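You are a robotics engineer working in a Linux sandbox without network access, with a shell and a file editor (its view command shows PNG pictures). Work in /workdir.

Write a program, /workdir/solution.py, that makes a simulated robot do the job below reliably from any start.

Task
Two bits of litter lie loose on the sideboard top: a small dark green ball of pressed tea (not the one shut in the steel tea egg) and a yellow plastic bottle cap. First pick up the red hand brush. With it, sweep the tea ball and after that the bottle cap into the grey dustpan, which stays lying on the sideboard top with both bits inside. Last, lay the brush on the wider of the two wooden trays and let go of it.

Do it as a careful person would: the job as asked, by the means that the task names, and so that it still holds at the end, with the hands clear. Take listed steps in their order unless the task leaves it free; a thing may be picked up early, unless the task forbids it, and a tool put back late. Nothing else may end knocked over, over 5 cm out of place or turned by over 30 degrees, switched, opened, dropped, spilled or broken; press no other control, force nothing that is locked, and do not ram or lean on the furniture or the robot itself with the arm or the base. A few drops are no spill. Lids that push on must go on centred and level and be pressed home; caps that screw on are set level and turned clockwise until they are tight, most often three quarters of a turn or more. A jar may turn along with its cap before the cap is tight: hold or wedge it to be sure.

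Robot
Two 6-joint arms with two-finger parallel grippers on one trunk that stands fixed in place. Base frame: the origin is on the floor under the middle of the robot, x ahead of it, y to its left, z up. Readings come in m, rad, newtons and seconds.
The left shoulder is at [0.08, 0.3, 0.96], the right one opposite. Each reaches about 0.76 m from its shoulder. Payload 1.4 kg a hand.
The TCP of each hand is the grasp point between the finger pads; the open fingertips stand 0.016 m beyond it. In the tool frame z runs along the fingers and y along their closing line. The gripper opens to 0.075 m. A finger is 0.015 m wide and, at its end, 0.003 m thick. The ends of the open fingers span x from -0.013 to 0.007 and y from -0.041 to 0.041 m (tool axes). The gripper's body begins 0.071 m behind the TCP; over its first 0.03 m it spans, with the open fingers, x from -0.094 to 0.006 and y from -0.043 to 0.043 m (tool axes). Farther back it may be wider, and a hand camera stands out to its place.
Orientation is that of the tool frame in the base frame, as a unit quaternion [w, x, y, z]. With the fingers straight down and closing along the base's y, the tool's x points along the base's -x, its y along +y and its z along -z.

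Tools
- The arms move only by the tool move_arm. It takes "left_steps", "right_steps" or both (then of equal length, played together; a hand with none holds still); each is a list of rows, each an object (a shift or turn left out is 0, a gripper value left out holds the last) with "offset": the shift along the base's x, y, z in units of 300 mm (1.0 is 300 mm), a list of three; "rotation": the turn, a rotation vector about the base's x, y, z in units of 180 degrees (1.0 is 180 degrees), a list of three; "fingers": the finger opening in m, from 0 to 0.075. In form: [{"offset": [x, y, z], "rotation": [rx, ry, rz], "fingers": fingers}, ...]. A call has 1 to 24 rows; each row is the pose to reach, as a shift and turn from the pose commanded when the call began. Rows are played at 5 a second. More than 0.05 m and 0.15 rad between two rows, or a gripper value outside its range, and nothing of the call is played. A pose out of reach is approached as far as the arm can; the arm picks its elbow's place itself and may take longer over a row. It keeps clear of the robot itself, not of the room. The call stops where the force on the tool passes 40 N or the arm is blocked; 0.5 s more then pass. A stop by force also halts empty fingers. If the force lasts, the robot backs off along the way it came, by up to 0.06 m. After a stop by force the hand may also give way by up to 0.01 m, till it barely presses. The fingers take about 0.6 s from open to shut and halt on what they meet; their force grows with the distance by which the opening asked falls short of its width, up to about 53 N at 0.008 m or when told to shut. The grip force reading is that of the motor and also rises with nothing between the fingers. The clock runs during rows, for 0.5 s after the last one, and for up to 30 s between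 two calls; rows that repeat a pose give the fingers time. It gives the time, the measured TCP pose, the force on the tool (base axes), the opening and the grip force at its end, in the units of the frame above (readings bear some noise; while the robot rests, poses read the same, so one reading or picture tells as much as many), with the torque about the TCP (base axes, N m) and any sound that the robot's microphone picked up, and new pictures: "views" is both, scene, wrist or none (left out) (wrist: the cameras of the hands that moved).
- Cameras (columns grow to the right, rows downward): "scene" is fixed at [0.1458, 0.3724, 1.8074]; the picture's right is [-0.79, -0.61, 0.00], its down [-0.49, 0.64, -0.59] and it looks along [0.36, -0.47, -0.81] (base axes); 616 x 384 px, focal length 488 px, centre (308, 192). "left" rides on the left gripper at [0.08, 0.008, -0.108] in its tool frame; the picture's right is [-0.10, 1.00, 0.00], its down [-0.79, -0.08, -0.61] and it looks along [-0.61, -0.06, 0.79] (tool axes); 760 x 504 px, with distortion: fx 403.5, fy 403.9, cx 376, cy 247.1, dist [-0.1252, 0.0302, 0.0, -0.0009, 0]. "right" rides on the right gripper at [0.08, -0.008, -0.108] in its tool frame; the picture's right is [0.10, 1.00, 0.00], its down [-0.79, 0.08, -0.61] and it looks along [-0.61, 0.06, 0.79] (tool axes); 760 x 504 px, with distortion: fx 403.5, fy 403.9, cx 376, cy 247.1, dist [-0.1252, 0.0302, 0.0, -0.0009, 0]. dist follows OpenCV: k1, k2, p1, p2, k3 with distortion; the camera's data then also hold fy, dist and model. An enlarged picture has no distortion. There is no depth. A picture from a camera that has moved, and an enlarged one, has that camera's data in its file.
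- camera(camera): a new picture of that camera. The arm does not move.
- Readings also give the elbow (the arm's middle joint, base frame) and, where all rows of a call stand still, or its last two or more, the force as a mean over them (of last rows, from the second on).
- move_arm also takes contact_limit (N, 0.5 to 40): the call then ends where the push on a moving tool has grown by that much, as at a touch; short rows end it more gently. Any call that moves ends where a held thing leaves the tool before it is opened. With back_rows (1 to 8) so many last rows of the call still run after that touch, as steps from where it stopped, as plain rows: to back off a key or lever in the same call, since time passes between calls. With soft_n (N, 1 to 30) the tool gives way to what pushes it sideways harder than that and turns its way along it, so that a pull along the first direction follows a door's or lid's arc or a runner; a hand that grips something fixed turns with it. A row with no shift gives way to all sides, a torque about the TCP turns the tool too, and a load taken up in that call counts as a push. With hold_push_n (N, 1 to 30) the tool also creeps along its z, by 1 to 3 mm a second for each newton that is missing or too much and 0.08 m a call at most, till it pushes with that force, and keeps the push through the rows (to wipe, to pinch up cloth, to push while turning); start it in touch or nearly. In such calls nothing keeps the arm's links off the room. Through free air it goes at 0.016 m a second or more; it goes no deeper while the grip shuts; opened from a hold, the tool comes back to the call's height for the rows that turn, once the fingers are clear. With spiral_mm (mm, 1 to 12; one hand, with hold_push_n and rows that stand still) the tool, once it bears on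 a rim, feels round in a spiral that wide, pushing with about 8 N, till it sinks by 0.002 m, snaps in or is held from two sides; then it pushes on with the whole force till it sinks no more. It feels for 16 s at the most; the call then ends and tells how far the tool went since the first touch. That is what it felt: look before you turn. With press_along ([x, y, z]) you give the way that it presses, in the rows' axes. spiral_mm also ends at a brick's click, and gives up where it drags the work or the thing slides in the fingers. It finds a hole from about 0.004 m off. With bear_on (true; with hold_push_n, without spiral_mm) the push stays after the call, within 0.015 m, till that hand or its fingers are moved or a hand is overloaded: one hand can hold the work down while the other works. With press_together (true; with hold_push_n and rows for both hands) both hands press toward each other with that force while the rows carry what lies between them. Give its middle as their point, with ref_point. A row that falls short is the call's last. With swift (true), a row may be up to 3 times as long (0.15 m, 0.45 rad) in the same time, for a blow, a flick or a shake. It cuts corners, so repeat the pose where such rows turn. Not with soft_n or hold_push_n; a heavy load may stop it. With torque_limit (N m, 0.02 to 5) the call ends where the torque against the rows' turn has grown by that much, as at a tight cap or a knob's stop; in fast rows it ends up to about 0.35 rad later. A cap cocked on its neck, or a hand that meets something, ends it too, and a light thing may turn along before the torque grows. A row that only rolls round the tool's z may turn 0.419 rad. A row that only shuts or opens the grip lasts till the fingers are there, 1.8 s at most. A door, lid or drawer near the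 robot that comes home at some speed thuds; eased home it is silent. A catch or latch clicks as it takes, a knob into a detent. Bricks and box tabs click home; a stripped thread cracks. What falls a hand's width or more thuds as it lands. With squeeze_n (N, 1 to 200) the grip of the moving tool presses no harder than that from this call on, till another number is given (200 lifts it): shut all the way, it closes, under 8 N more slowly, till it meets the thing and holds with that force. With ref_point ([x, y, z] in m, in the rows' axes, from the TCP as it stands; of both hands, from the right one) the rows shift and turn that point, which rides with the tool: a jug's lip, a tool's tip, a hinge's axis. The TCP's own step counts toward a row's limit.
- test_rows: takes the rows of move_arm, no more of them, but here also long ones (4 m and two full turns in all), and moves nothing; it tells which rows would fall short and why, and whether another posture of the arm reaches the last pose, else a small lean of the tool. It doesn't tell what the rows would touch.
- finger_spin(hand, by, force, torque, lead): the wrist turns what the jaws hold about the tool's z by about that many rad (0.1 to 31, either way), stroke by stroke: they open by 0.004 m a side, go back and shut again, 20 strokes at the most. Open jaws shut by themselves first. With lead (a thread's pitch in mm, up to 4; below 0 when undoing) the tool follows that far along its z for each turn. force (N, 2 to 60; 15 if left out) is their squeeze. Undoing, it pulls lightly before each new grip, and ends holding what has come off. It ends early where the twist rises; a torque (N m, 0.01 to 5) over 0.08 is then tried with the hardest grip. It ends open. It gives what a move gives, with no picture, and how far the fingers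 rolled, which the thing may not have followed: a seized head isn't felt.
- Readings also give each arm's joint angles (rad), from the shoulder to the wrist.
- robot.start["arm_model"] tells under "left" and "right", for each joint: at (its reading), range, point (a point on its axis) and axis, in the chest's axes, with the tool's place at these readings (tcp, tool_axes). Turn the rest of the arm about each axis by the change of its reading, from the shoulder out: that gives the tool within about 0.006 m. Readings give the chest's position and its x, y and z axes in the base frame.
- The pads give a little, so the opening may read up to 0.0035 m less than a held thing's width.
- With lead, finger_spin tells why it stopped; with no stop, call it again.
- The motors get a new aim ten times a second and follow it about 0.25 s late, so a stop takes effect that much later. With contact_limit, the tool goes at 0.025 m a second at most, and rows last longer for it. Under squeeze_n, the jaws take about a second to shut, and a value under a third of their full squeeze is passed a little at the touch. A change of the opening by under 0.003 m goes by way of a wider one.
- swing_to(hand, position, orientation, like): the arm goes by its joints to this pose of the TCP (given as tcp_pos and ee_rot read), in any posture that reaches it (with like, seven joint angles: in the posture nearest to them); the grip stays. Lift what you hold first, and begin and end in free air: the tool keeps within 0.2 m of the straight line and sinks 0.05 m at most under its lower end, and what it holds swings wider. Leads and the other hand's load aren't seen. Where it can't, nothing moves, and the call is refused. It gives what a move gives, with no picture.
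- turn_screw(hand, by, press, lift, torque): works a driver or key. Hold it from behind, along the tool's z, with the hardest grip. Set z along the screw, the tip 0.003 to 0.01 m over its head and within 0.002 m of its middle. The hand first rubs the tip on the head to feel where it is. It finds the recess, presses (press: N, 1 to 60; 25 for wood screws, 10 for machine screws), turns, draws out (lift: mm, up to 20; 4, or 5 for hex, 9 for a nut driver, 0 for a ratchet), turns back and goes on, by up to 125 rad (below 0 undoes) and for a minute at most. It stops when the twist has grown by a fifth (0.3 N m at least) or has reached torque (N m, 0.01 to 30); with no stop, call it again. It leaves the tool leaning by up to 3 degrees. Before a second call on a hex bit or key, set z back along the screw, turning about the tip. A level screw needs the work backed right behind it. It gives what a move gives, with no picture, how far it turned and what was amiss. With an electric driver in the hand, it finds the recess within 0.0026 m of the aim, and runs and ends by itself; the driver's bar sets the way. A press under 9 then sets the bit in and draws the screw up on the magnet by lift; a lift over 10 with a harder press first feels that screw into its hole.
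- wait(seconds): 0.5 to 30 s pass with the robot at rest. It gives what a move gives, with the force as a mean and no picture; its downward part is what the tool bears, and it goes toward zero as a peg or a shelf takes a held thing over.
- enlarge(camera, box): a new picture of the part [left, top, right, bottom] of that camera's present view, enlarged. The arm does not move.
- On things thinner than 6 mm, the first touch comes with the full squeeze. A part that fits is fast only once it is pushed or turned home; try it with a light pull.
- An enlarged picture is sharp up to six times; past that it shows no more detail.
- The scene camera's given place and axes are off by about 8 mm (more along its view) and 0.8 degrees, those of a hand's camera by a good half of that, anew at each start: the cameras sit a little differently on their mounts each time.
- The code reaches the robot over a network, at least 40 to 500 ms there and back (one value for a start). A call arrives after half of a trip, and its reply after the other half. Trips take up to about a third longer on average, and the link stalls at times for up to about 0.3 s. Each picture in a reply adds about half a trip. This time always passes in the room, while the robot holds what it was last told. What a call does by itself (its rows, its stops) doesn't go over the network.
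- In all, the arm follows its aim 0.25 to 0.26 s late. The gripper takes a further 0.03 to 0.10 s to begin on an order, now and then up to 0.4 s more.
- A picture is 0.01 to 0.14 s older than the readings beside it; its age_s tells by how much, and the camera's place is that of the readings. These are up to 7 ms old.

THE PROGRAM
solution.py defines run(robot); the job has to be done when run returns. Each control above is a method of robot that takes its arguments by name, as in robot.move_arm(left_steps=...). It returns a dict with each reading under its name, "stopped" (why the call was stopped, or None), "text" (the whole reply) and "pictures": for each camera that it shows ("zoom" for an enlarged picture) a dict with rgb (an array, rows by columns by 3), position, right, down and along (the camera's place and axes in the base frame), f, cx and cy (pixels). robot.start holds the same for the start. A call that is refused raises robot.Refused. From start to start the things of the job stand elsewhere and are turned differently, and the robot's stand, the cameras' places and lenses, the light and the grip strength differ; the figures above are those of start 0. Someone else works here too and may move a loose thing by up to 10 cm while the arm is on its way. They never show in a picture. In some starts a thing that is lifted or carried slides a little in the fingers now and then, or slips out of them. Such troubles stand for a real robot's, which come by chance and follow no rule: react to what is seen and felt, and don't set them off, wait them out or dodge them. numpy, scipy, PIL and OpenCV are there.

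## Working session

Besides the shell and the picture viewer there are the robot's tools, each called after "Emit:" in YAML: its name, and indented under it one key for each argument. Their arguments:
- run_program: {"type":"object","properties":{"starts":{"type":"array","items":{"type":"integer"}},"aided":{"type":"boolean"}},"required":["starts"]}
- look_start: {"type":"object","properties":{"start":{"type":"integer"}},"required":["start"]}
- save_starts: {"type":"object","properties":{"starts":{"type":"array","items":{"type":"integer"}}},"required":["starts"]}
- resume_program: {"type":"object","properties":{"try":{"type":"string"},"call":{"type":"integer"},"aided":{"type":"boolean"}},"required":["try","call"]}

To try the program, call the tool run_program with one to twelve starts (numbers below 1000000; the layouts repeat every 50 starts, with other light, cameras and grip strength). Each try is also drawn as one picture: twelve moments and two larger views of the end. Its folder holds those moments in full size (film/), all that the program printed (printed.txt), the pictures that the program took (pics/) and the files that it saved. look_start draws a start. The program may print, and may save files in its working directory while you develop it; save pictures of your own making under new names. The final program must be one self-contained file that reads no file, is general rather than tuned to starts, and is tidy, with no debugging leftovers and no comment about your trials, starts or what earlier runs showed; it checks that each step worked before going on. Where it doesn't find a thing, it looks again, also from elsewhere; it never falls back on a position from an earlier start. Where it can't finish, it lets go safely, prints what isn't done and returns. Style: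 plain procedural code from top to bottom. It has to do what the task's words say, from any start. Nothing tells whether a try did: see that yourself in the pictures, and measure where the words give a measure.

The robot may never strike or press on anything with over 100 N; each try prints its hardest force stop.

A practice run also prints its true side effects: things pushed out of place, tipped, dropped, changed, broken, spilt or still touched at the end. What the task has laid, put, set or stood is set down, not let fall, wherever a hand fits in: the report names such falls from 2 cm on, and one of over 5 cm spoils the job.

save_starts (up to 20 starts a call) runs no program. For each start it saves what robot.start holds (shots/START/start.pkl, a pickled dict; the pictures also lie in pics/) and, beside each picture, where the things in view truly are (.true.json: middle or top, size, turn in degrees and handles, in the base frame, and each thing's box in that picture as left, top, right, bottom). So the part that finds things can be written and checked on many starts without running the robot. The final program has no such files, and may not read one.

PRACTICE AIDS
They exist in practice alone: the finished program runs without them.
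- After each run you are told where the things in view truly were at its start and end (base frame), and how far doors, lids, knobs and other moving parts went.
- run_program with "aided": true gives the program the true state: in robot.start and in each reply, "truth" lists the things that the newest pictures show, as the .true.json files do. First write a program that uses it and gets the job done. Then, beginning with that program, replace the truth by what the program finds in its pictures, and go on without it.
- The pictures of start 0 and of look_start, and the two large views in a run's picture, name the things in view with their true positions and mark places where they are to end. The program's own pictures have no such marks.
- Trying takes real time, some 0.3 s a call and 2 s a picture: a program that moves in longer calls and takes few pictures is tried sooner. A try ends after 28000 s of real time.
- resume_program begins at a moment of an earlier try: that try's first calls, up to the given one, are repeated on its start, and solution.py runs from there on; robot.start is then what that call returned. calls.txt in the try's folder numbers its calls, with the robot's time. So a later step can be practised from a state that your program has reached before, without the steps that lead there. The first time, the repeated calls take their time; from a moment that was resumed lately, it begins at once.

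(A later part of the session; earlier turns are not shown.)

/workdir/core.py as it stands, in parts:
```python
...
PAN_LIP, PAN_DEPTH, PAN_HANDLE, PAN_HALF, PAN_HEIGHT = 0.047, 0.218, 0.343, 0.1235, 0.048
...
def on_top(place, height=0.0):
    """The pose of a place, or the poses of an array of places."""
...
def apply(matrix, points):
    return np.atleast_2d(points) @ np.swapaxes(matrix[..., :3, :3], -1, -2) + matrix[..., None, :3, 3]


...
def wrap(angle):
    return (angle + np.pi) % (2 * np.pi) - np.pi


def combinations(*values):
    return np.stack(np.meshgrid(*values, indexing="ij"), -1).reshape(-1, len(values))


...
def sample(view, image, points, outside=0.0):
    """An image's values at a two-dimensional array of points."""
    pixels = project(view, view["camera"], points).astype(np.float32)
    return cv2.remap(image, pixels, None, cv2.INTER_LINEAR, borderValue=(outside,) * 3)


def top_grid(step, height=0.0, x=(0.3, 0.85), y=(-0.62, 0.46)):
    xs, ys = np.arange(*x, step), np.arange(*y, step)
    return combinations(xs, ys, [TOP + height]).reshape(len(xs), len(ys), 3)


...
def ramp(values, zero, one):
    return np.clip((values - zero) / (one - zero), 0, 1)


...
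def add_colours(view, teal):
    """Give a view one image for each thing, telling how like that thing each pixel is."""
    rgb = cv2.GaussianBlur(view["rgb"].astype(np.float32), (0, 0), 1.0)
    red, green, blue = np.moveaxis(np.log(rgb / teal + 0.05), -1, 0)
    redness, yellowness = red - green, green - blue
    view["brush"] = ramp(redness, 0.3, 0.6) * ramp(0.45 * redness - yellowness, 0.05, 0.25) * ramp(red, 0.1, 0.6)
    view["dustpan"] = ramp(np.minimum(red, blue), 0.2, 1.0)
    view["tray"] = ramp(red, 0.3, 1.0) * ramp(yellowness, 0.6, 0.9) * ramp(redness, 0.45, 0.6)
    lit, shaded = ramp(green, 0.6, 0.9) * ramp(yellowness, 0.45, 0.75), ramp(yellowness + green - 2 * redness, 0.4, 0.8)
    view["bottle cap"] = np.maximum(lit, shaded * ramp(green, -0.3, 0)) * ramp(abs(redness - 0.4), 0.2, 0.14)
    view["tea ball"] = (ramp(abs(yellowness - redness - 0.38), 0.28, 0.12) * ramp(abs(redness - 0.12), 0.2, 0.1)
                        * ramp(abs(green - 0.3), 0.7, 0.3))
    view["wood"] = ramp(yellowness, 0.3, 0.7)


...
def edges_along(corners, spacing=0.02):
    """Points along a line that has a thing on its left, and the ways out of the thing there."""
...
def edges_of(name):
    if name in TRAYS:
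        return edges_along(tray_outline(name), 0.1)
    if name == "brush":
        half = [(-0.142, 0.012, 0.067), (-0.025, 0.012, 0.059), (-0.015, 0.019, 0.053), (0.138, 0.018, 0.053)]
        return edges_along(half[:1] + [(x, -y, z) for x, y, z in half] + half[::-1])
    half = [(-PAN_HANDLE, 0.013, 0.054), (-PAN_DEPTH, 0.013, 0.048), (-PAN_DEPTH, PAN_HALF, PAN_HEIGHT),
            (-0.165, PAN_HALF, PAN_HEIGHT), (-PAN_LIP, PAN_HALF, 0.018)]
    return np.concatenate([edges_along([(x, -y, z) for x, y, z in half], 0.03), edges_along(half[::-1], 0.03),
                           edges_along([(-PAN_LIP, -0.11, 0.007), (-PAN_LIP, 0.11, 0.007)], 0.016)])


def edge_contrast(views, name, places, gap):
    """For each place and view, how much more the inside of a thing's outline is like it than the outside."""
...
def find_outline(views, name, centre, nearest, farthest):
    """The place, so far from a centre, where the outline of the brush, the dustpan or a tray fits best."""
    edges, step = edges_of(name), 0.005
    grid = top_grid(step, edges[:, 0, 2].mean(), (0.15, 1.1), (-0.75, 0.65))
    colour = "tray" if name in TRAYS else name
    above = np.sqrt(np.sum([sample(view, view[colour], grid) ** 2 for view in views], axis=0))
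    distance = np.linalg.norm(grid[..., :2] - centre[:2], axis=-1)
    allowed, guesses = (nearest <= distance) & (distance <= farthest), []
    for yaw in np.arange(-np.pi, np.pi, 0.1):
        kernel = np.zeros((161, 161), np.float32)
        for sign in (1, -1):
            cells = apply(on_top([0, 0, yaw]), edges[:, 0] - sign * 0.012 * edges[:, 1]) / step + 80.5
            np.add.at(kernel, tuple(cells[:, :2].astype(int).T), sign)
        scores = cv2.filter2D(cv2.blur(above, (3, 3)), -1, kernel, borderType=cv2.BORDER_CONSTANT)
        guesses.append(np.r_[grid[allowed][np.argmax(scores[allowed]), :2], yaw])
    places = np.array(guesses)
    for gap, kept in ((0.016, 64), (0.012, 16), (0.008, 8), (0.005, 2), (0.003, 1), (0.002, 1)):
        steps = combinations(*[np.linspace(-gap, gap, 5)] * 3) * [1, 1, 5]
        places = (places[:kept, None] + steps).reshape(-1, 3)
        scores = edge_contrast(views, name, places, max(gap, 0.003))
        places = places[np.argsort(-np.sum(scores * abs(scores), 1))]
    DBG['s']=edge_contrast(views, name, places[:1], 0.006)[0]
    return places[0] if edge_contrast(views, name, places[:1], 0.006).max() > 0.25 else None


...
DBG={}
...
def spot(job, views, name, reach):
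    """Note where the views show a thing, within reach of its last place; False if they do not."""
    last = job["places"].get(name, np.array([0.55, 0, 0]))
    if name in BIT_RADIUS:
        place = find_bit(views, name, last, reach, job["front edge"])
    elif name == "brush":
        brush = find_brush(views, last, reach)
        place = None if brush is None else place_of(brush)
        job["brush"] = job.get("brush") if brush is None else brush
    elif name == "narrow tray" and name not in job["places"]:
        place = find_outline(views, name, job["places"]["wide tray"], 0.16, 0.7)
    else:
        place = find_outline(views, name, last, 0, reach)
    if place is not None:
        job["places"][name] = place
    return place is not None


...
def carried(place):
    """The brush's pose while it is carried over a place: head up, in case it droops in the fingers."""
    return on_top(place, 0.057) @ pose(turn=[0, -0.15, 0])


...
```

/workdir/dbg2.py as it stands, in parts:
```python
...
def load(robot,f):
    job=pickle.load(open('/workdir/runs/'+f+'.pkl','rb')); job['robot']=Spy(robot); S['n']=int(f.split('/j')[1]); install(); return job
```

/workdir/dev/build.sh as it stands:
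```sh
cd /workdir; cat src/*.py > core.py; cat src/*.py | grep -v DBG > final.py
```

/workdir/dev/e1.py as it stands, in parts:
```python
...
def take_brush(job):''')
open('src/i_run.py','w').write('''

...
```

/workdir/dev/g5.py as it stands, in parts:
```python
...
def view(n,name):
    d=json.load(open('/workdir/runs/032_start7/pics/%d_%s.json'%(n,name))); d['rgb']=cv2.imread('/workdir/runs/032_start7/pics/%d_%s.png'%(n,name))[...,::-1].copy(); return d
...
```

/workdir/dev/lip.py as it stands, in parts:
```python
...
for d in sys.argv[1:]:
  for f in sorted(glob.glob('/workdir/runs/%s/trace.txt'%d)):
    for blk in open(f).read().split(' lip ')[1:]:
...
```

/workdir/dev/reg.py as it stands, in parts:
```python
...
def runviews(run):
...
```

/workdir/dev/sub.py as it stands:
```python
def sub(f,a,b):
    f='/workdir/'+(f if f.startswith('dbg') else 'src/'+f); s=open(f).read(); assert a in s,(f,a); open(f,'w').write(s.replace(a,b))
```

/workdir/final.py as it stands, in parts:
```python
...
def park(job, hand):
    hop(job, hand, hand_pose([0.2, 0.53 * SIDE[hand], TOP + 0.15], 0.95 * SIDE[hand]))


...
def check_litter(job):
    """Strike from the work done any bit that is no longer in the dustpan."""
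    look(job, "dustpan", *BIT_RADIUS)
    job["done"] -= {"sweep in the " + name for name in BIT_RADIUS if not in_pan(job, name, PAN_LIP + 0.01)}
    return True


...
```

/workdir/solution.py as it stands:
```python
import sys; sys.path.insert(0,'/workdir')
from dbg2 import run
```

View /workdir/dev/a.png

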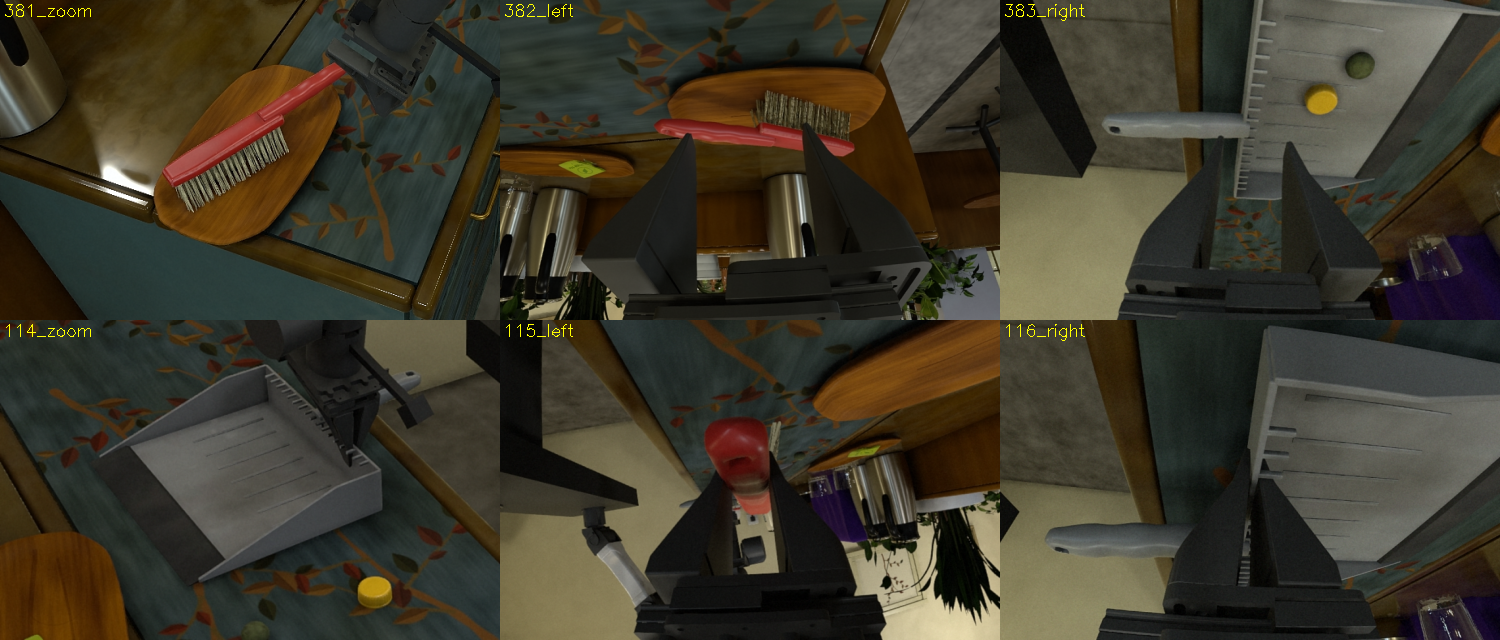

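```bash
cd /workdir
cat dev/reg.py; cat runs/038_start29/pics/116_right.json; ls runs/038_start29/pics | sed -n '100,112p'; ls runs/038_start22/pics | grep -c png;  grep -c "camera\|enlarge" runs/038_start22/calls.txt
```

```text
"""register a run's hand pictures against the calibrated mosaic: reg.py 032_start7 [left]"""
import sys,json,glob,pickle; sys.path.insert(0,'/workdir')
from core import *
np.set_printoptions(suppress=True,precision=1,linewidth=200)
def runviews(run):
    D='/workdir/runs/'+run; job=pickle.load(open(max(glob.glob(D+'/j*.pkl'),key=lambda f:int(f.split('/j')[-1][:-4])),'rb'))
    V0=pickle.load(open(glob.glob(D+'/g*.pkl')[0],'rb'))[0]; M={v['name']:v['mount'] for v in V0}; out=[]
    for f in sorted(glob.glob(D+'/pics/*.png')):
        n,name=f.split('/')[-1][:-4].split('_'); d=json.load(open(f[:-3]+'json')); d['rgb']=cv2.imread(f)[...,::-1].copy(); rep=None
        if name in SIDE:
            t=make_view(None,'scene',d)['mount']@np.linalg.inv(M[name]); rep={name+'_tcp_pos':t[:3,3],name+'_ee_rot':np.roll(Rotation.from_matrix(t[:3,:3]).as_quat(),1)}
        v=make_view(rep,name if name in SIDE else 'scene',d); v['camera']=true_camera(job['errors'],v); v['n']=int(n); out.append(v)
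    return job,out
if __name__=='__main__':
    job,V=runviews(sys.argv[1]); grid=top_grid(.001); mosaic=np.zeros(grid.shape[:2],np.float32)
    for v in [v for v in V if v['name']=='scene' and v['n']>0][:4]:
        p=leaf_pattern(v,grid); mosaic=np.where(np.isnan(p),mosaic,p)
    for v in V:
        if v['name']!=(sys.argv[2:]or['left'])[0]: continue
        m=register(v,grid,mosaic)
        if not m: print(v['n'],'-',end='; '); continue
        f=least_squares(lambda c:np.r_[(project(v,v['camera']@pose(c[:3],c[3:]),m[0])-m[1]).ravel(),c[:3]/.02],np.zeros(6)).x
        print('\n',v['n'],(v['joints']*100).round().astype(int),(f[:3]*1e3).round(),np.degrees(f[3:]),end=' ')
{"position": [0.438, -0.0938, 0.9844], "right": [0.9916, 0.1198, 0.0492], "down": [0.0468, -0.6855, 0.7265], "along": [0.1208, -0.7181, -0.6854], "f": 403.5, "cx": 376.0, "cy": 247.1, "fy": 403.9, "dist": [-0.1252, 0.0302, 0.0, -0.0009, 0], "model": "radial", "age_s": 0.04}133_right.png
136_zoom.json
136_zoom.png
137_left.json
137_left.png
138_right.json
138_right.png
141_zoom.json
141_zoom.png
142_left.json
142_left.png
143_right.json
143_right.png
338
335
```

```bash
cd /workdir/dev; cat > mk.py <<'E'
"""dataset of every spot() with its views and the truth: mk.py RUNGLOB... -> /tmp/spots.pkl (pictures by path)"""
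from reg import *
import re,os
out=[]
for D in sorted(sum((glob.glob('/workdir/runs/'+a) for a in sys.argv[1:]),[])):
    run=os.path.basename(D); job,V=runviews(run); F=[f for f in sorted(glob.glob(D+'/pics/*.png'))]
    for v,f in zip(V,F): v['rgb']=f
    V=[v for v in V if v['n']>0]; calls=[int(l.split()[0]) for l in open(D+'/calls.txt') if 'camera' in l or 'enlarge' in l]; assert len(calls)==len(V)
    last={}
    for l in open(D+'/trace.txt'):
        m=re.match(r'\s*(\d+)\s+(dustpan|brush|wide tray|tea ball|bottle cap) (\((.*?)\)|NOT SEEN).*(err|true) \((.*?)\)',l)
        if not m: continue
        n=int(m[1]); i=calls.index(n); e=np.array(m[6].split(),float); t=(np.array(m[4].split(),float)-e if m[4] else e)*[.001,.001,np.pi/180]
        out.append(dict(run=run,n=n,name=m[2],views=V[1:i+1] if i==16 else V[i-2:i+1],true=t,teal=job['teal'],edge=job['front edge'],last=last.get(m[2]))); last[m[2]]=t
pickle.dump(out,open('/tmp/spots.pkl','wb')); print(len(out))
E
python mk.py '032*' '038*'; cat > sp.py <<'E'
import sys,pickle; sys.path.insert(0,'/workdir')
import core
from core import *
np.set_printoptions(suppress=True,precision=0,linewidth=200)
SP=pickle.load(open('/tmp/spots.pkl','rb'))
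def views(s):
    V=[dict(v,rgb=cv2.imread(v['rgb'])[...,::-1].copy()) for v in s['views']]
    for v in V: core.add_colours(v,s['teal'][v['name']])
    return V
def get(run,n,name): return [s for s in SP if s['run']==run and s['n']==n and s['name']==name][0]
E
cat > d1.py <<'E'
from sp import *
rows=[]
for run,n,k in(('038_start22',340,0),('038_start29',95,0),('038_start22',340,2),('032_start18',None,0)):
    s=get(run,n,'dustpan') if n else [s for s in SP if s['run']==run and s['name']=='dustpan'][2]; v=views(s)[k]
    rgb = cv2.GaussianBlur(v["rgb"].astype(np.float32), (0, 0), 1.0); r,g,b=np.moveaxis(np.log(rgb/s['teal'][v['name']]+.05),-1,0)
    ims=[v['rgb'][...,::-1]]+[np.dstack([np.clip(x,0,1)*255]*3).astype(np.uint8) for x in (v['dustpan'],(r-g)/.6,(b-g)/.6+.5)]
    rows.append(np.hstack([cv2.resize(i,(400,260),interpolation=cv2.INTER_AREA) for i in ims]))
cv2.imwrite('a.png',np.vstack(rows))
E
python d1.py
```

```text
Traceback (most recent call last):
  File "/workdir/dev/mk.py", line 13, in <module>
    n=int(m[1]); i=calls.index(n); e=np.array(m[6].split(),float); t=(np.array(m[4].split(),float)-e if m[4] else e)*[.001,.001,np.pi/180]
                   ~~~~~~~~~~~^^^
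ValueError: 50 is not in list
Traceback (most recent call last):
  File "/workdir/dev/d1.py", line 1, in <module>
    from sp import *
  File "/workdir/dev/sp.py", line 5, in <module>
    SP=pickle.load(open('/tmp/spots.pkl','rb'))
                   ~~~~^^^^^^^^^^^^^^^^^^^^^^^
FileNotFoundError: [Errno 2] No such file or directory: '/tmp/spots.pkl'
```

View /workdir/dev/a.png

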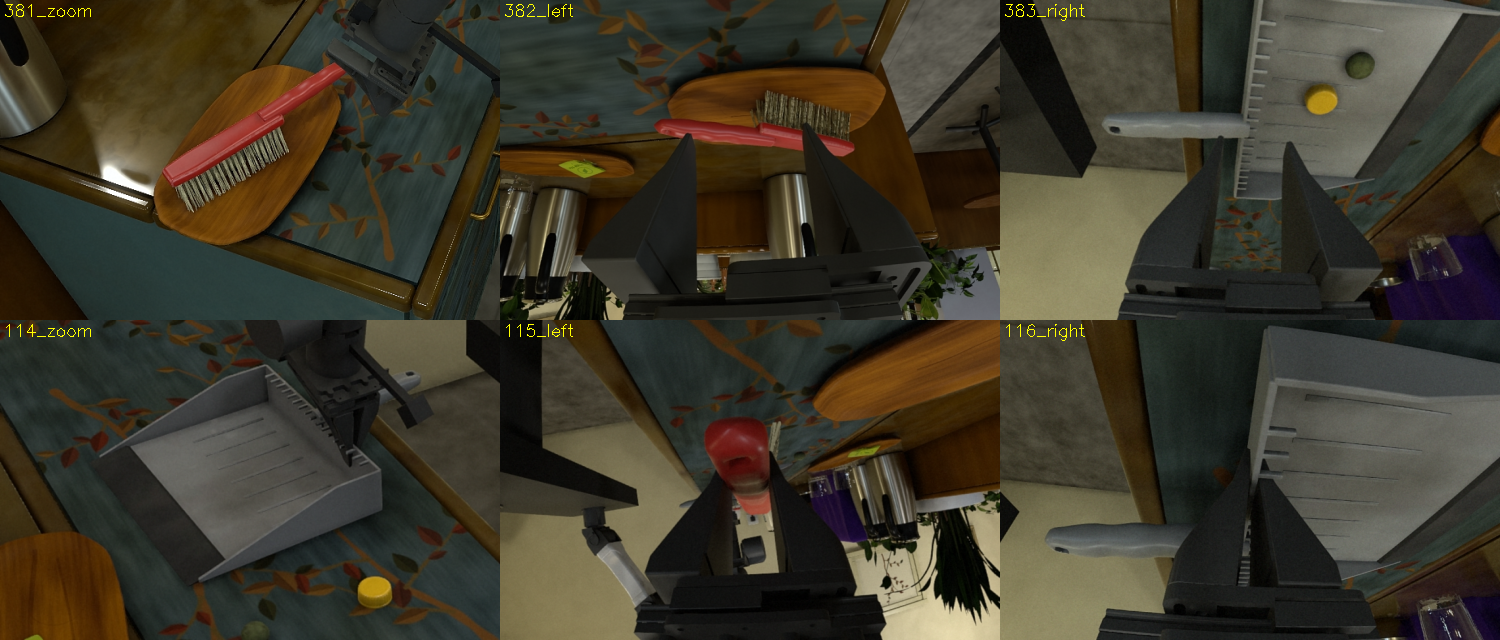

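```bash
cd /workdir/dev; sed -i 's/i=calls.index(n)/i=np.searchsorted(calls,n,"right")-1/' mk.py; python mk.py '032*' '038*' && python d1.py && echo ok
```

```text
916
ok
```

View /workdir/dev/a.png

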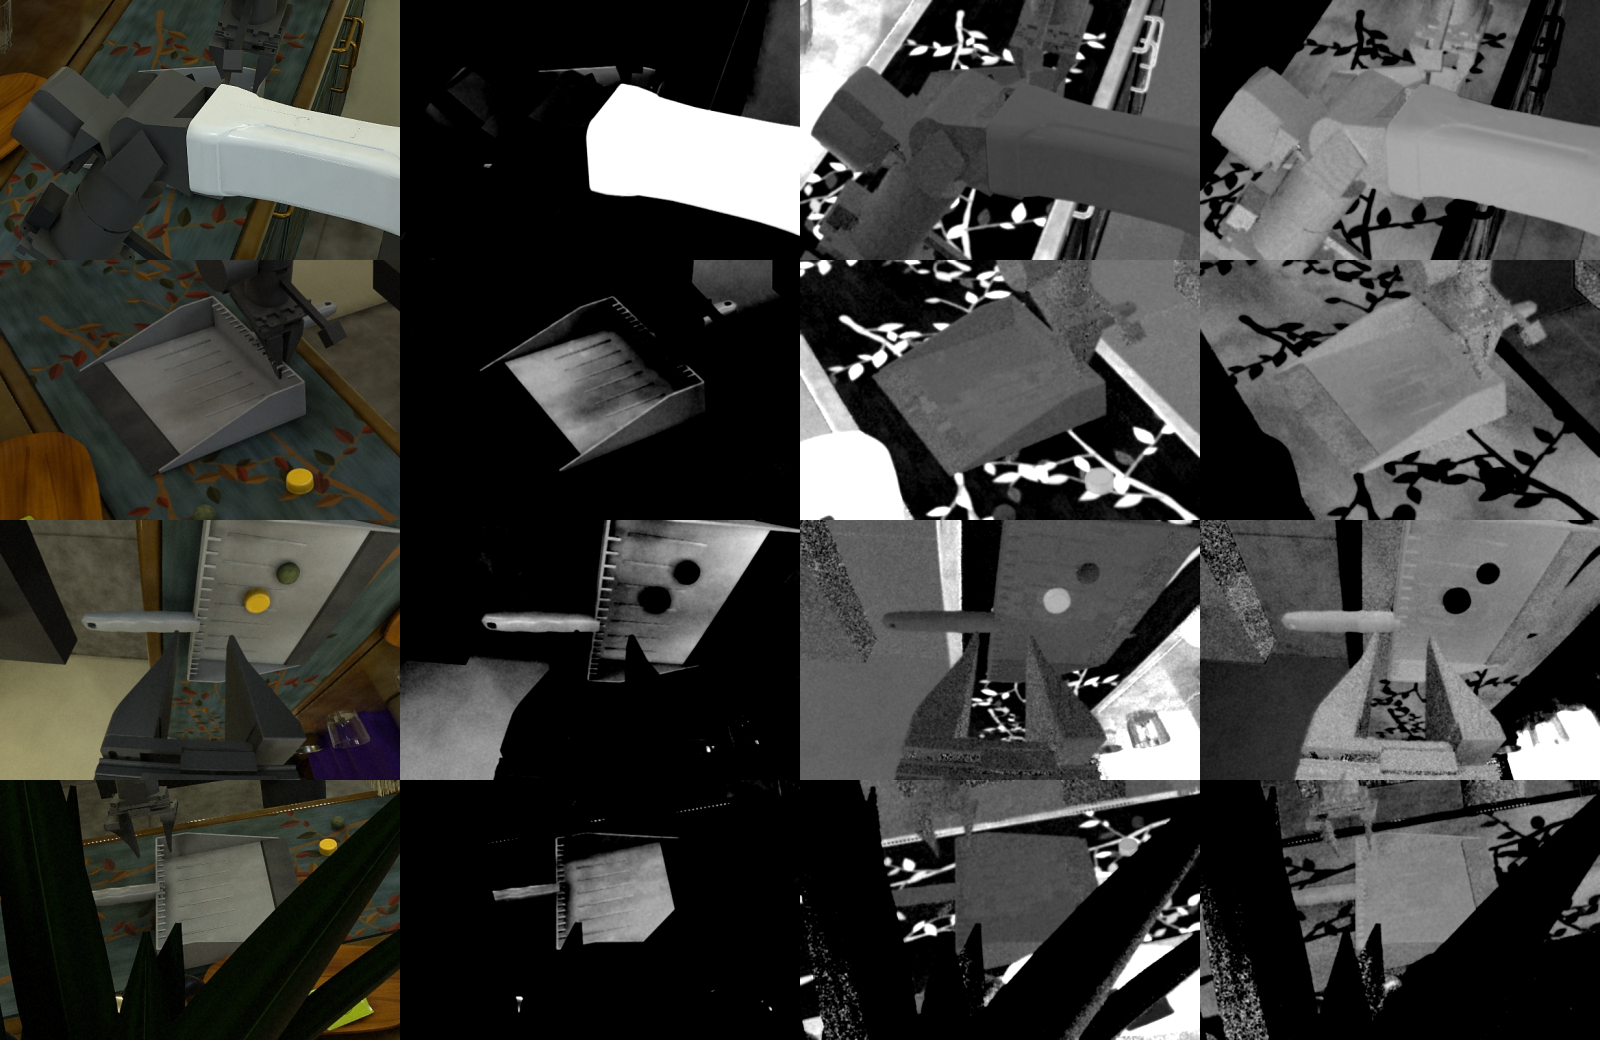

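```bash
cd /workdir/dev; cat > d2.py <<'E'
from sp import *
np.set_printoptions(precision=2)
for s in SP:
    if s['name']!='dustpan' or len(s['views'])<4: continue
    V=views(s); out=s['run'][9:].ljust(4)
    P=apply(on_top(s['true']),combinations(np.linspace(-.19,-.07,12),np.linspace(-.09,.09,12),[.005]))[None]
    for cam in('scene','left','right'):
        L=[];T=[]
        for v in V:
            if v['name']!=cam: continue
            l=np.log(cv2.GaussianBlur(v["rgb"].astype(np.float32), (0, 0), 1.0)/s['teal'][cam]+.05); L.append(sample(v,l,P,np.nan)[0]); T.append(sample(v,l,top_grid(.01,0,(s['edge']+.05,s['edge']+.3),(-.1,.1)),np.nan).reshape(-1,3))
        r,g,b=np.concatenate(L).T; k=g>0; t=np.concatenate(T); t=t[:,0]-t[:,1]
        out+=' | %3d %3d %3d  %3d %3d  %3d %3d t%2d'%tuple(100*np.r_[np.percentile((r-g)[k],[15,50,85]),np.percentile((g-b)[k],[15,85]),np.percentile(g[k],[15,90]),np.percentile(t[t<.15],85)])
    print(out)
E
python d2.py
```

```text
1    |  16  16  18   -2   0   60  77 t 1 |  16  17  18   -3  -1   59  79 t 2 |  15  16  17   -3   0   49  84 t 0
10   |  16  17  18    0   1   62  77 t 1 |  17  18  19   -2   0   62  78 t 3 |  16  17  18   -3   0   62  86 t 2
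15   |  16  17  17   -2  -1   75  85 t 1 |  16  18  19   -3  -1   60  80 t 3 |  15  17  18   -3   0   56  87 t 2
17   |  16  17  18   -2   0   67  82 t 0 |  17  18  19   -3   0   64  81 t 4 |  16  17  18   -2   0   61  87 t 1
18   |  16  17  18   -2   0   64  82 t 1 |  18  19  20   -5  -2   59  84 t 4 |  15  16  17   -5  -2   53  83 t 2
19   |  19  20  21   -2   0   66  82 t 3 |  19  20  21   -3   0   60  82 t 4 |  17  18  19   -3  -1   61  87 t 2
21   |  17  18  19    0   1   58  75 t 1 |  17  18  19   -3   0   66  83 t 2 |  16  17  18   -2   1   55  83 t 2
3    |  17  18  19   -3  -1   63  76 t 4 |  17  18  19   -2   0   61  82 t 4 |  16  17  18   -3  -1   61  84 t 2
6    |  18  19  20   -3   0   33  72 t 3 |  19  20  21   -1   1   72  85 t 3 |  16  17  19   -1   6   28  75 t 2
7    |  18  20  20   -3   0   61  77 t 3 |  19  20  21   -1   0   59  79 t 4 |  18  19  20   -2   0   54  86 t 4
113  |  19  20  21   -1   0   66  79 t 3 |  19  21  21   -3  -1   63  81 t 4 |  17  18  19   -2   0   62  85 t 2
12   |  17  18  19   -5  -2   57  74 t 2 |  17  18  19   -4  -2   63  81 t 2 |  18  19  20   -4  -1   54  87 t 3
14   |  17  18  19   -4  -1   56  66 t 2 |  11  17  19  -12  -1   29  72 t 4 |  16  17  18   -3   0   53  82 t 2
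152  |  17  18  20   -3   0   58  74 t 2 |  18  19  20   -3  -1   61  81 t 3 |  16  17  18   -3  -1   56  84 t 2
184  |  15  17  17   -2   0   60  79 t 1 |  20  22  23   -4  -2   63  83 t 4 |  20  21  21   -2   0   60  84 t 3
22   |  17  19  20   -2   1   43  70 t 1 |  14  18  19   -6   0   30  78 t 2 |  17  18  19   -3   1   51  76 t 2
23   |  15  17  17   -1   0   64  80 t 1 |  18  19  20   -3  -1   64  80 t 2 |  16  18  18   -2   0   60  89 t 2
26   |  17  18  18   -3  -1   65  78 t 1 |  19  20  21   -6  -4   66  91 t 7 |  16  17  19   -5  -3   62  89 t 4
28   |  19  20  21   -2   0   59  76 t 3 |  19  20  21   -4  -1   65  80 t 4 |  19  20  21   -2   0   56  80 t 3
29   |  20  22  23   -1   0   57  70 t 4 |  15  19  20   -8   0   37  77 t 3 |  18  19  20   -2   1   52  85 t 3
31   |  16  17  18   -2   0   57  73 t 2 |  16  18  18   -2   0   60  80 t 2 |  16  17  18   -4  -1   57  86 t 2
7    |  18  20  20   -3   0   61  77 t 4 |  17  18  19   -1   0   57  80 t 2 |  16  17  18   -3   0   56  90 t 2
```

```bash
cd /workdir; cp core.py dev/core_old.py; python - <<'E'
import sys; sys.path.insert(0,'dev')
from sub import sub
sub('c_vision.py','''    view["dustpan"] = ramp(np.minimum(red, blue), 0.2, 1.0)
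''','''    grey = ramp(abs(redness - 0.2), 0.15, 0.08) * ramp(yellowness, 0.15, 0.06) * ramp(green, 1.25, 1.0)
    view["dustpan"] = grey * (0.6 + 0.4 * ramp(green, 0, 0.5))
''')
sub('c_vision.py','''    return np.concatenate([edges_along([(x, -y, z) for x, y, z in half], 0.03), edges_along(half[::-1], 0.03),
''','''    foot = [(0, PAN_HALF, 0), (-PAN_DEPTH, PAN_HALF, 0), (-PAN_DEPTH, -PAN_HALF, 0), (0, -PAN_HALF, 0), (0, PAN_HALF, 0)]
    return np.concatenate([*(edges_along(line, 0.03) for line in ([(x, -y, z) for x, y, z in half], half[::-1], foot)),
''')
sub('c_vision.py','''    above = np.sqrt(np.sum([sample(view, view[colour], grid) ** 2 for view in views], axis=0))
''','''    above = [cv2.blur(sample(view, view[colour], grid), (3, 3)) for view in views]
''')
sub('c_vision.py','''        scores = cv2.filter2D(cv2.blur(above, (3, 3)), -1, kernel, borderType=cv2.BORDER_CONSTANT)
''','''        scores = sum(np.maximum(cv2.filter2D(image, -1, kernel, borderType=cv2.BORDER_CONSTANT), 0) ** 2 for image in above)
''')
E
sh dev/build.sh; cd dev; cat > d3.py <<'E'
from sp import *
import time
name=sys.argv[1]; run=None; cv2.setNumThreads(1)
for s in SP:
    if s['name']!=name or (len(sys.argv)>2 and not s['run'].startswith(sys.argv[2])): continue
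    if s['run']!=run: run=s['run']; print('\n'+run[9:].ljust(3),end=' ')
    V=views(s); t=time.time(); c,r=(np.array([.55,0,0]),.55) if s['last'] is None else (s['last'],.15)
    p=find_outline(V,name,c,0,r); sc=DBG['s'].max()*100
    if p is None: print('NONE %d|'%sc,end=''); continue
    e=p-s['true']; a=np.degrees(wrap(e[2]) if name=='dustpan' else wrap(2*e[2])/2)
    print('%d %d %d s%d%s|'%(e[0]*1e3,e[1]*1e3,round(a),sc,' BAD' if np.hypot(*e[:2])>.022 or abs(a)>4 else ''),end='')
    if s['last'] is None: print('%.0fs'%(time.time()-t),end=' ')
    if run=='038_start22' and s['n']>440: run=None; SP[:]=[x for x in SP]; 
E
sed -i '$d' d3.py; sed -i "s/^for s in SP:/for s in [s for s in SP if s['n']<440]:/" d3.py; python d3.py dustpan 032 > /tmp/o1 & python d3.py dustpan 038 > /tmp/o2; wait; cat /tmp/o1 /tmp/o2
```

```text
1   -8 -7 0 s56|8s -7 -5 -1 s55|-9 -6 0 s35|-9 -6 0 s35|-7 -7 -1 s39|-6 -7 -1 s40|
10  1 3 0 s55|8s 2 4 0 s56|0 2 0 s46|1 4 1 s45|0 3 1 s50|-1 2 1 s49|
15  2 0 0 s60|7s 1 0 0 s61|1 0 0 s53|3 0 -1 s54|3 0 -1 s55|1 -1 0 s53|1 -1 0 s52|2 -1 0 s55|
17  0 2 0 s55|10s 0 1 1 s56|-1 2 0 s46|-1 1 1 s46|-4 1 1 s50|-2 1 1 s52|
18  -10 0 0 s36|8s -10 0 0 s36|-12 -5 1 s40|-10 -6 -1 s31|-12 -7 0 s40|-14 -6 1 s39|
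19  2 0 1 s63|9s 3 0 0 s65|2 0 0 s59|4 0 0 s55|1 1 1 s62|1 0 1 s62|
21  3 1 0 s56|9s 5 0 0 s56|19 2 -1 s52|0 0 1 s52|3 1 0 s58|2 0 0 s52|3 0 0 s59|2 1 0 s58|
3   -10 -1 0 s59|9s -8 -2 -1 s59|-8 -1 -1 s39|-10 -1 0 s40|-9 -4 0 s43|-9 -4 0 s43|
6   24 89 -4 s47 BAD|9s -4 -1 -1 s52|-3 -1 -1 s49|-3 -1 -1 s47|-3 -1 0 s50|-6 -2 0 s51|
7   -6 -1 0 s51|9s -4 -3 -1 s50|-5 -2 0 s46|-5 -2 0 s46|-6 -2 0 s52|-7 -1 0 s51|
113 -4 -3 0 s49|10s -2 -2 0 s51|-3 -1 0 s45|-3 -3 0 s46|-4 -2 0 s51|-2 -2 -1 s49|
12  4 4 0 s53|7s 5 5 0 s53|5 4 0 s50|5 3 0 s50|3 3 0 s52|4 4 0 s52|
14  3 6 0 s50|7s 4 8 0 s47|2 6 0 s44|2 7 0 s38|3 8 1 s49|2 9 1 s50|
152 -1 3 0 s61|9s 0 3 0 s59|-2 3 0 s59|-1 3 0 s55|-2 4 0 s59|-2 3 0 s60|
184 -2 -2 0 s47|9s -2 -2 0 s47|-2 -3 0 s45|-2 -4 0 s43|-3 -3 0 s46|-4 -2 0 s46|
22  -9 -3 0 s47|9s -8 -3 0 s48|-7 -4 0 s40|-8 -5 -1 s37|-9 -5 -1 s52|-10 -5 -2 s47|
23  -3 -1 0 s53|9s -3 -1 0 s53|-4 -1 0 s47|-3 -1 0 s48|-3 -1 0 s51|-4 -2 0 s50|
26  -8 -1 0 s53|9s -8 -1 0 s54|-9 0 0 s52|-8 -1 0 s47|-8 -1 0 s54|-9 0 0 s54|
28  -6 -3 -1 s58|8s -6 -3 -1 s60|-10 -1 0 s39|-5 -4 -1 s35|-5 -4 0 s38|-8 -5 0 s40|
29  -7 -11 -1 s50|8s -7 -9 -1 s49|-8 -11 -1 s41|-7 -10 -1 s38|-6 -10 -1 s37|-7 -10 -1 s38|-6 -11 -1 s37|-9 -10 -1 s39|-7 -8 -1 s37|-6 -8 -1 s37|-6 -10 -1 s37|-6 -9 -1 s37|-7 -8 -1 s37|-8 -7 -1 s36|-9 -10 -1 s39|-7 -8 0 s38|-7 -8 -1 s38|-9 -9 -1 s37|-7 -8 -1 s36|-7 -8 -1 s37|-8 -9 -1 s39|-7 -9 -1 s42|-8 -8 -1 s38|
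31  0 7 0 s48|7s 1 6 0 s49|1 6 0 s48|0 6 1 s49|1 6 0 s46|1 5 0 s44|0 6 0 s47|0 7 0 s48|
7   -5 -2 -1 s51|8s -4 -3 -1 s50|-5 -1 0 s46|-6 -3 0 s45|-4 -2 -1 s51|-5 -3 0 s52|
```

```bash
cd /workdir; grep dustpan runs/032_start21/trace.txt | head -5 | cut -c1-150; grep dustpan runs/032_start18/trace.txt | cut -c1-100 | tail -5;  cd dev; cat > d4.py <<'E'
from sp import *
o=[]
for s in [s for s in SP if s['name']=='dustpan' and len(s['views'])==3][::3]:
    V=views(s); find_outline(V,'dustpan',s['true'],.2,.5); o.append(DBG['s'].max()*100)
print(np.sort(o))
s=get('038_start22',340,'dustpan'); print(find_outline(views(s)[:1],'dustpan',s['true'],0,.15),DBG['s']*100)
s=[s for s in SP if s['name']=='dustpan' and s['run']=='032_start21'][2]; V=views(s); p=find_outline(V,'dustpan',s['last'],0,.15); print(DBG['s']*100)
for q in (p,s['true']+[.003,0,0]): print([edge_contrast(V,'dustpan',q[None],g)[0]*100 for g in (.003,.006,.012,.016)])
E
python d4.py
```

```text
 50  dustpan (543 -135 90) s[23. 45. 24. 50. 28.  0. 16. 23. 23.  7. 33. 39. 53. 24. 54. 50.] err (3 2 0) tilt0 f0
103   dustpan (545 -135 90) s[45.  0.  3.] err (5 1 0) tilt0 f0
108   dustpan (468 -145 90) s[34.  0.  9.] err (22 4 -1) tilt0 f0
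111   dustpan (452 -148 91) s[34.  0. 21.] err (5 2 0) tilt0 f0
116   dustpan (451 -148 91) s[37.  0. 18.] err (4 2 0) tilt0 f0
 71   dustpan (579 -86 90) s[37. 16.  0.] err (-11 0 0) tilt0 f0
 76   dustpan (577 -92 90) s[20. 11. 40.] err (-13 -6 0) tilt0 f0
 82   dustpan (574 -101 92) s[12.  6. 37.] err (-13 -12 1) tilt0 f0
215  dustpan (571 -95 91) s[18. -3. 35.] err (-14 -7 0) tilt0 f0
239 dustpan (571 -95 91) s[22.  2. 36.] err (-15 -6 0) tilt0 f0
[15. 16. 17. 17. 17. 17. 17. 18. 18. 18. 19. 19. 19. 20. 20. 20. 20. 20. 21. 21. 21. 21. 21. 21. 21. 21. 22. 22. 22. 22. 23. 23. 23. 23. 23. 23. 23. 23. 23. 23. 23. 24. 24. 24. 24. 24. 25. 25. 25.
 25. 25. 25. 28. 28. 28. 28. 29. 29. 30. 30. 30. 31. 33. 33. 34.]
None [13.]
[52.  0. 16.]
[array([44.,  0., 12.]), array([52.,  0., 16.]), array([55.,  0., 26.]), array([55.,  0., 29.])]
[array([21.,  0., 24.]), array([31.,  0., 27.]), array([34.,  0., 34.]), array([42.,  0., 34.])]
```

```bash
cd /workdir/dev; (python d3.py 'wide tray' > /tmp/o1 &  sed 's/p=find_outline(V,name,c,0,r);/p=find_brush(V,c,r); p=None if p is None else place_of(p);/; s/name==.dustpan./True/' d3.py > d3b.py; python d3b.py brush > /tmp/o2; wait); for f in /tmp/o1 /tmp/o2; do tr '|' '\n' < $f | wc -l; grep "BAD\|NONE" $f; tr '|' '\n' < $f | grep -o ' s[0-9]*' | cut -c3- | sort -n | head -8 | tr '\n' ' '; done
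```

```text
133
38 40 41 42 43 43 43 48 156
15  4 1 0 s100|7s 4 0 0 s97|3 1 0 s66|3 0 0 s95|3 3 0 s93|NONE 12|
3   -8 -2 0 s99|8s -7 -3 0 s99|-9 -2 0 s88|-9 -1 0 s96|-7 -1 0 s87|NONE 9|
6   -5 3 -1 s93|7s -4 1 0 s69|-4 1 -1 s80|-3 1 0 s60|-4 0 0 s91|-63 24 -1 s39 BAD|
7   -3 0 0 s93|7s -2 0 0 s56|-10 4 0 s92|-51 11 -3 s42 BAD|
12  1 1 0 s97|7s 1 0 0 s97|0 2 0 s66|1 0 0 s97|2 0 0 s86|-16 18 1 s35 BAD|
184 -2 -6 0 s73|7s -2 -7 0 s55|-5 -7 0 s53|-1 -6 0 s65|0 -7 0 s92|-39 -16 0 s43 BAD|
22  -5 -4 0 s99|7s -5 -4 0 s99|-7 -5 0 s91|-6 -22 1 s51 BAD|3 -1 0 s93|-4 -5 -1 s64|19 11 -1 s42 BAD|-6 -2 -1 s58|-4 -2 0 s65|-6 -3 0 s88|
28  -4 -1 0 s95|6s -4 -1 0 s95|-5 -3 0 s70|-4 -1 -1 s94|-2 0 -1 s94|-4 -6 -1 s83|-4 -7 -1 s87|NONE 18|
29  0 -8 -1 s97|5s -1 -5 -1 s97|-1 -8 -1 s88|-22 -29 0 s37 BAD|-2 -10 -1 s99|0 -8 -1 s99|NONE 8|-3 -9 -1 s90|-4 -7 -1 s84|-4 -8 -1 s92|
7   -3 -1 0 s94|5s -2 0 0 s56|-9 4 0 s93|-49 -3 -2 s44 BAD|
35 35 37 37 39 39 39 40 
```

```bash
cd /workdir; for r in 28 29; do echo == $r; grep " grip \|grasp\|stand\|!!\|plan\|pushed" runs/038_start$r/trace.txt | cut -c1-110; done
```

```text
== 28
 55 grasp [-55.   0.  60.] y0 t-17 l0
 72  grip [-56.   0.  55.] y0 t-17 l0 w21.7 agree 215 h54 true f30 t9 err [-5. -2.  3.]
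 81 grip [-56.  -0.  55.] y0 t-17 l0 w21.7 agree 191 h54 true f29 t9 err [-4. -1.  4.]
 81 stand (436 176 52)
 89 grasp [-75.   0.  61.] y0 t37 l0
107  grip [-77.  -0.  60.] y0 t37 l0 w21.7 agree 144 h56 true f36 t9 err [-2. -0.  0.]
129  plan 6 tea ball (608 -28 -6) [37. 76.] pan False
135  grip [-75.  -0.  60.] y0 t38 l0 w21.7 agree 190 h54 true f35 t8 err [-2. -4.  0.] panerr (-9 -11 0)
154  pushed floor 0 
159  plan 3 tea ball (598 -102 -36) [ 33. 211.] pan (574 -198 65)
170  grip [-76.  -0.  60.] y0 t43 l0 w21.7 agree 175 h49 true f42 t3 err [-3. -6. -0.] panerr (-6 -5 -1)
204  pushed floor 8 
213  plan 4 bottle cap (512 -75 -69) [  42. -109.] pan False
220  grip [-76.   0.  60.] y0 t52 l0 w21.7 agree 173 h40 true f33 t3 err [-5. -9.  3.] panerr (-5 -5 -1)
229  grip [-76.   0.  60.] y0 t53 l0 w21.7 agree 170 h47 true f31 t6 err [-4. -8.  2.] panerr (-5 -5 -1)
229  stand (530 13 -60)
239  grasp [-75.   0.  61.] y0 t37 l0
258   grip [-75.  -0.  60.] y0 t37 l0 w21.7 agree 196 h56 true f36 t8 err [-4. -6.  1.] panerr (-5 -5 -1)
262  plan 5 bottle cap (513 -74 -72) [  93. -142.] pan False
270  grip [-75.  -0.  60.] y0 t40 l0 w21.7 agree 175 h54 true f41 t5 err [-5. -5.  1.] panerr (-5 -5 -1)
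296  pushed floor 0 
301  plan 1 bottle cap (652 -32 -30) [ 65. 294.] pan (572 -197 65)
307  grip [-76.  -1.  60.] y0 t43 l0 w21.7 agree 162 h49 true f39 t5 err [-4. -7. -0.] panerr (-4 -5 -1)
330  pushed floor -2 flick [ 89. 294. 294.]
364  grip [-76.  -0.  60.] y0 t47 l0 w21.7 agree 155 h44 true f40 t3 err [-1. -6. -1.]
364  stand (704 238 -42)
== 29
 55 grasp [-75.   0.  61.] y0 t37 l0
 78  grip [-75.  -0.  62.] y0 t37 l0 w21.8 agree 194 h49 true f33 t9 err [-1. -8.  0.]
153  grip [-75.  -0.  62.] y0 t52 l0 w21.8 agree 135 h14 true f10 t8 err [ 2. -5.  1.]
153  stand (689 327 36)
193  grasp [-75.   0.  61.] y0 t37 l0
211   grip [-78.   0.  52.] y0 t38 l0 w21.8 agree 132 h53 true f34 t8 err [ 2. -9. -1.]
252  plan 3 tea ball (634 -33 -31) [ 58. 225.] pan (556 -123 72)
258  grip [-79.   0.  51.] y0 t54 l0 w21.8 agree 196 h15 true f17 t8 err [-2. -9. -2.] panerr (-5 -7 -1)
267  grip [-79.   0.  51.] y0 t54 l0 w21.8 agree 177 h43 true f29 t6 err [-2. -7. -1.] panerr (-5 -7 -1)
267  stand (582 61 -31)
277  grasp [-75.   0.  61.] y0 t37 l0
296   grip [-75.   0.  61.] y0 t37 l0 w21.8 agree 199 h55 true f35 t8 err [-1. -8.  1.] panerr (-5 -7 -1)
300  plan 3 tea ball (634 -37 -31) [ 60. 222.] pan (556 -123 72)
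306  grip [-75.   0.  61.] y0 t37 l0 w21.8 agree 173 h54 true f37 t8 err [ -3. -11.   0.] panerr (-5 -7 -1)
340  pushed floor -1 
349  plan 3 bottle cap (516 -25 -83) [ 77. -47.] pan False
355  grip [-75.   0.  61.] y0 t47 l0 w21.8 agree 176 h39 true f41 t1 err [-4. -9. -1.] panerr (-5 -7 -1)
364  grip [-75.   0.  61.] y0 t47 l0 w21.8 agree 145 h50 true f34 t7 err [-3. -7. -1.] panerr (-5 -7 -1)
364  stand (433 94 -79)
375  grasp [-75.   0.  61.] y0 t37 l0
393   grip [-76.  -0.  60.] y0 t37 l0 w21.8 agree 193 h59 true f39 t8 err [-4. -8.  1.] panerr (-5 -6 -1)
397  plan 3 bottle cap (516 -24 -84) [ 55. -46.] pan False
403  grip [-76.  -0.  60.] y0 t37 l0 w21.8 agree 191 h53 true f36 t7 err [-6. -9.  1.] panerr (-5 -6 -1)
418  pushed floor 1 
423  plan 1 bottle cap (567 -19 -18) [ 64. 212.] pan (556 -123 72)
431  grip [-76.  -0.  60.] y0 t37 l0 w21.8 agree 155 h57 true f36 t9 err [-2. -6.  0.] panerr (-5 -6 -1)
444  pushed floor 0 flick [  8. 212. 212.]
477  grip [-76.   0.  60.] y0 t43 l0 w21.8 agree 171 h41 true f42 t1 err [ 2. -5. -2.]
477  stand (689 327 36)
```

```bash
cd /workdir
python - <<'E'
import sys; sys.path.insert(0,'dev')
from sub import sub
sub('i_run.py','''    """Strike from the work done any bit that is no longer in the dustpan."""
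''','''    """Strike from the work done any bit that is no longer in the dustpan."""
    if job["grip"] is None:
        park(job, "left")
''')
E
sh dev/build.sh; cp final.py solution.py
```

```text
(no output)
```

Emit:
run_program:
  starts: [122,229]

```text
start 122: the program ran to its end; ended at 443 s after 334 calls; force stops 0; side effects: none; picture: runs/039_start122/film.png
truly, at the start (base frame, m): hand brush middle [0.41, 0.255, 0.889], turned -92.0 degrees; pressed tea nugget middle [0.408, -0.054, 0.859], turned -24.0 degrees; dustpan middle [0.437, -0.271, 0.882], turned 0.0 degrees; lid middle [0.47, -0.07, 0.856], turned -90.0 degrees; wide wooden tray middle [0.625, 0.283, 0.859], turned 88.0 degrees; narrow wooden tray middle [0.752, -0.157, 0.859], turned -105.0 degrees; torn wrapper scrap middle [0.759, -0.095, 0.86], its own corners [[0.762, -0.107, 0.858], [0.743, -0.099, 0.858], [0.755, -0.092, 0.861], [0.772, -0.082, 0.858]], 100% lying open; empty tea wrapper middle [0.779, -0.131, 0.862], its own corners [[0.749, -0.119, 0.858], [0.756, -0.17, 0.862], [0.825, -0.152, 0.87], [0.809, -0.088, 0.861]], 100% lying open; glass middle [0.848, -0.374, 0.893], turned -90.0 degrees
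truly, at the end (base frame, m): hand brush middle [0.604, 0.301, 0.897], turned -63.0 degrees; pressed tea nugget middle [0.486, -0.208, 0.863], turned -131.0 degrees; dustpan middle [0.434, -0.268, 0.882], turned 0.0 degrees; lid middle [0.482, -0.245, 0.86], turned -175.0 degrees; wide wooden tray middle [0.625, 0.283, 0.859], turned 88.0 degrees; narrow wooden tray middle [0.752, -0.157, 0.859], turned -105.0 degrees; torn wrapper scrap middle [0.759, -0.095, 0.86], its own corners [[0.762, -0.107, 0.858], [0.743, -0.099, 0.858], [0.755, -0.092, 0.861], [0.772, -0.082, 0.858]], 100% lying open; empty tea wrapper middle [0.779, -0.131, 0.862], its own corners [[0.749, -0.119, 0.858], [0.756, -0.17, 0.862], [0.825, -0.152, 0.87], [0.809, -0.088, 0.861]], 100% lying open
truly, parts that move: far left sideboard drawer slides from 0 (shut) to 320 (open) mm: 0 at the start, 0 to 0 on the way, 0 at the end; middle left sideboard drawer slides from 0 (shut) to 320 (open) mm: 0 at the start, 0 to 0 on the way, 0 at the end
Done.

start 229: the program ran to its end; ended at 383 s after 234 calls; force stops 0; side effects: none; picture: runs/039_start229/film.png
truly, at the start (base frame, m): hand brush middle [0.451, 0.306, 0.889], turned -80.0 degrees; pressed tea nugget middle [0.64, -0.023, 0.859], turned -54.0 degrees; dustpan middle [0.501, -0.254, 0.882], turned 3.0 degrees; lid middle [0.52, -0.02, 0.856], turned -90.0 degrees; wide wooden tray middle [0.7, 0.34, 0.859], turned -138.0 degrees; narrow wooden tray middle [0.802, -0.107, 0.859], turned -105.0 degrees; torn wrapper scrap middle [0.809, -0.045, 0.86], its own corners [[0.812, -0.057, 0.858], [0.793, -0.049, 0.858], [0.805, -0.042, 0.861], [0.822, -0.032, 0.858]], 100% lying open; empty tea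 wrapper middle [0.829, -0.081, 0.862], its own corners [[0.799, -0.069, 0.858], [0.806, -0.12, 0.862], [0.875, -0.102, 0.87], [0.859, -0.038, 0.861]], 100% lying open; glass middle [0.898, -0.324, 0.893], turned -90.0 degrees
truly, at the end (base frame, m): hand brush middle [0.689, 0.33, 0.897], turned 39.0 degrees; pressed tea nugget middle [0.559, -0.275, 0.863], turned -111.0 degrees; dustpan middle [0.497, -0.252, 0.882], turned 2.0 degrees; lid middle [0.556, -0.225, 0.86], turned -156.0 degrees; wide wooden tray middle [0.7, 0.34, 0.859], turned -138.0 degrees; narrow wooden tray middle [0.802, -0.107, 0.859], turned -105.0 degrees; torn wrapper scrap middle [0.809, -0.045, 0.86], its own corners [[0.812, -0.057, 0.858], [0.793, -0.049, 0.858], [0.805, -0.042, 0.861], [0.822, -0.032, 0.858]], 100% lying open; empty tea wrapper middle [0.829, -0.081, 0.862], its own corners [[0.799, -0.069, 0.858], [0.806, -0.12, 0.862], [0.875, -0.102, 0.87], [0.859, -0.038, 0.861]], 100% lying open
truly, parts that move: far left sideboard drawer slides from 0 (shut) to 320 (open) mm: 0 at the start, 0 to 0 on the way, 0 at the end; middle left sideboard drawer slides from 0 (shut) to 320 (open) mm: 0 at the start, 0 to 0 on the way, 0 at the end
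Done.
```

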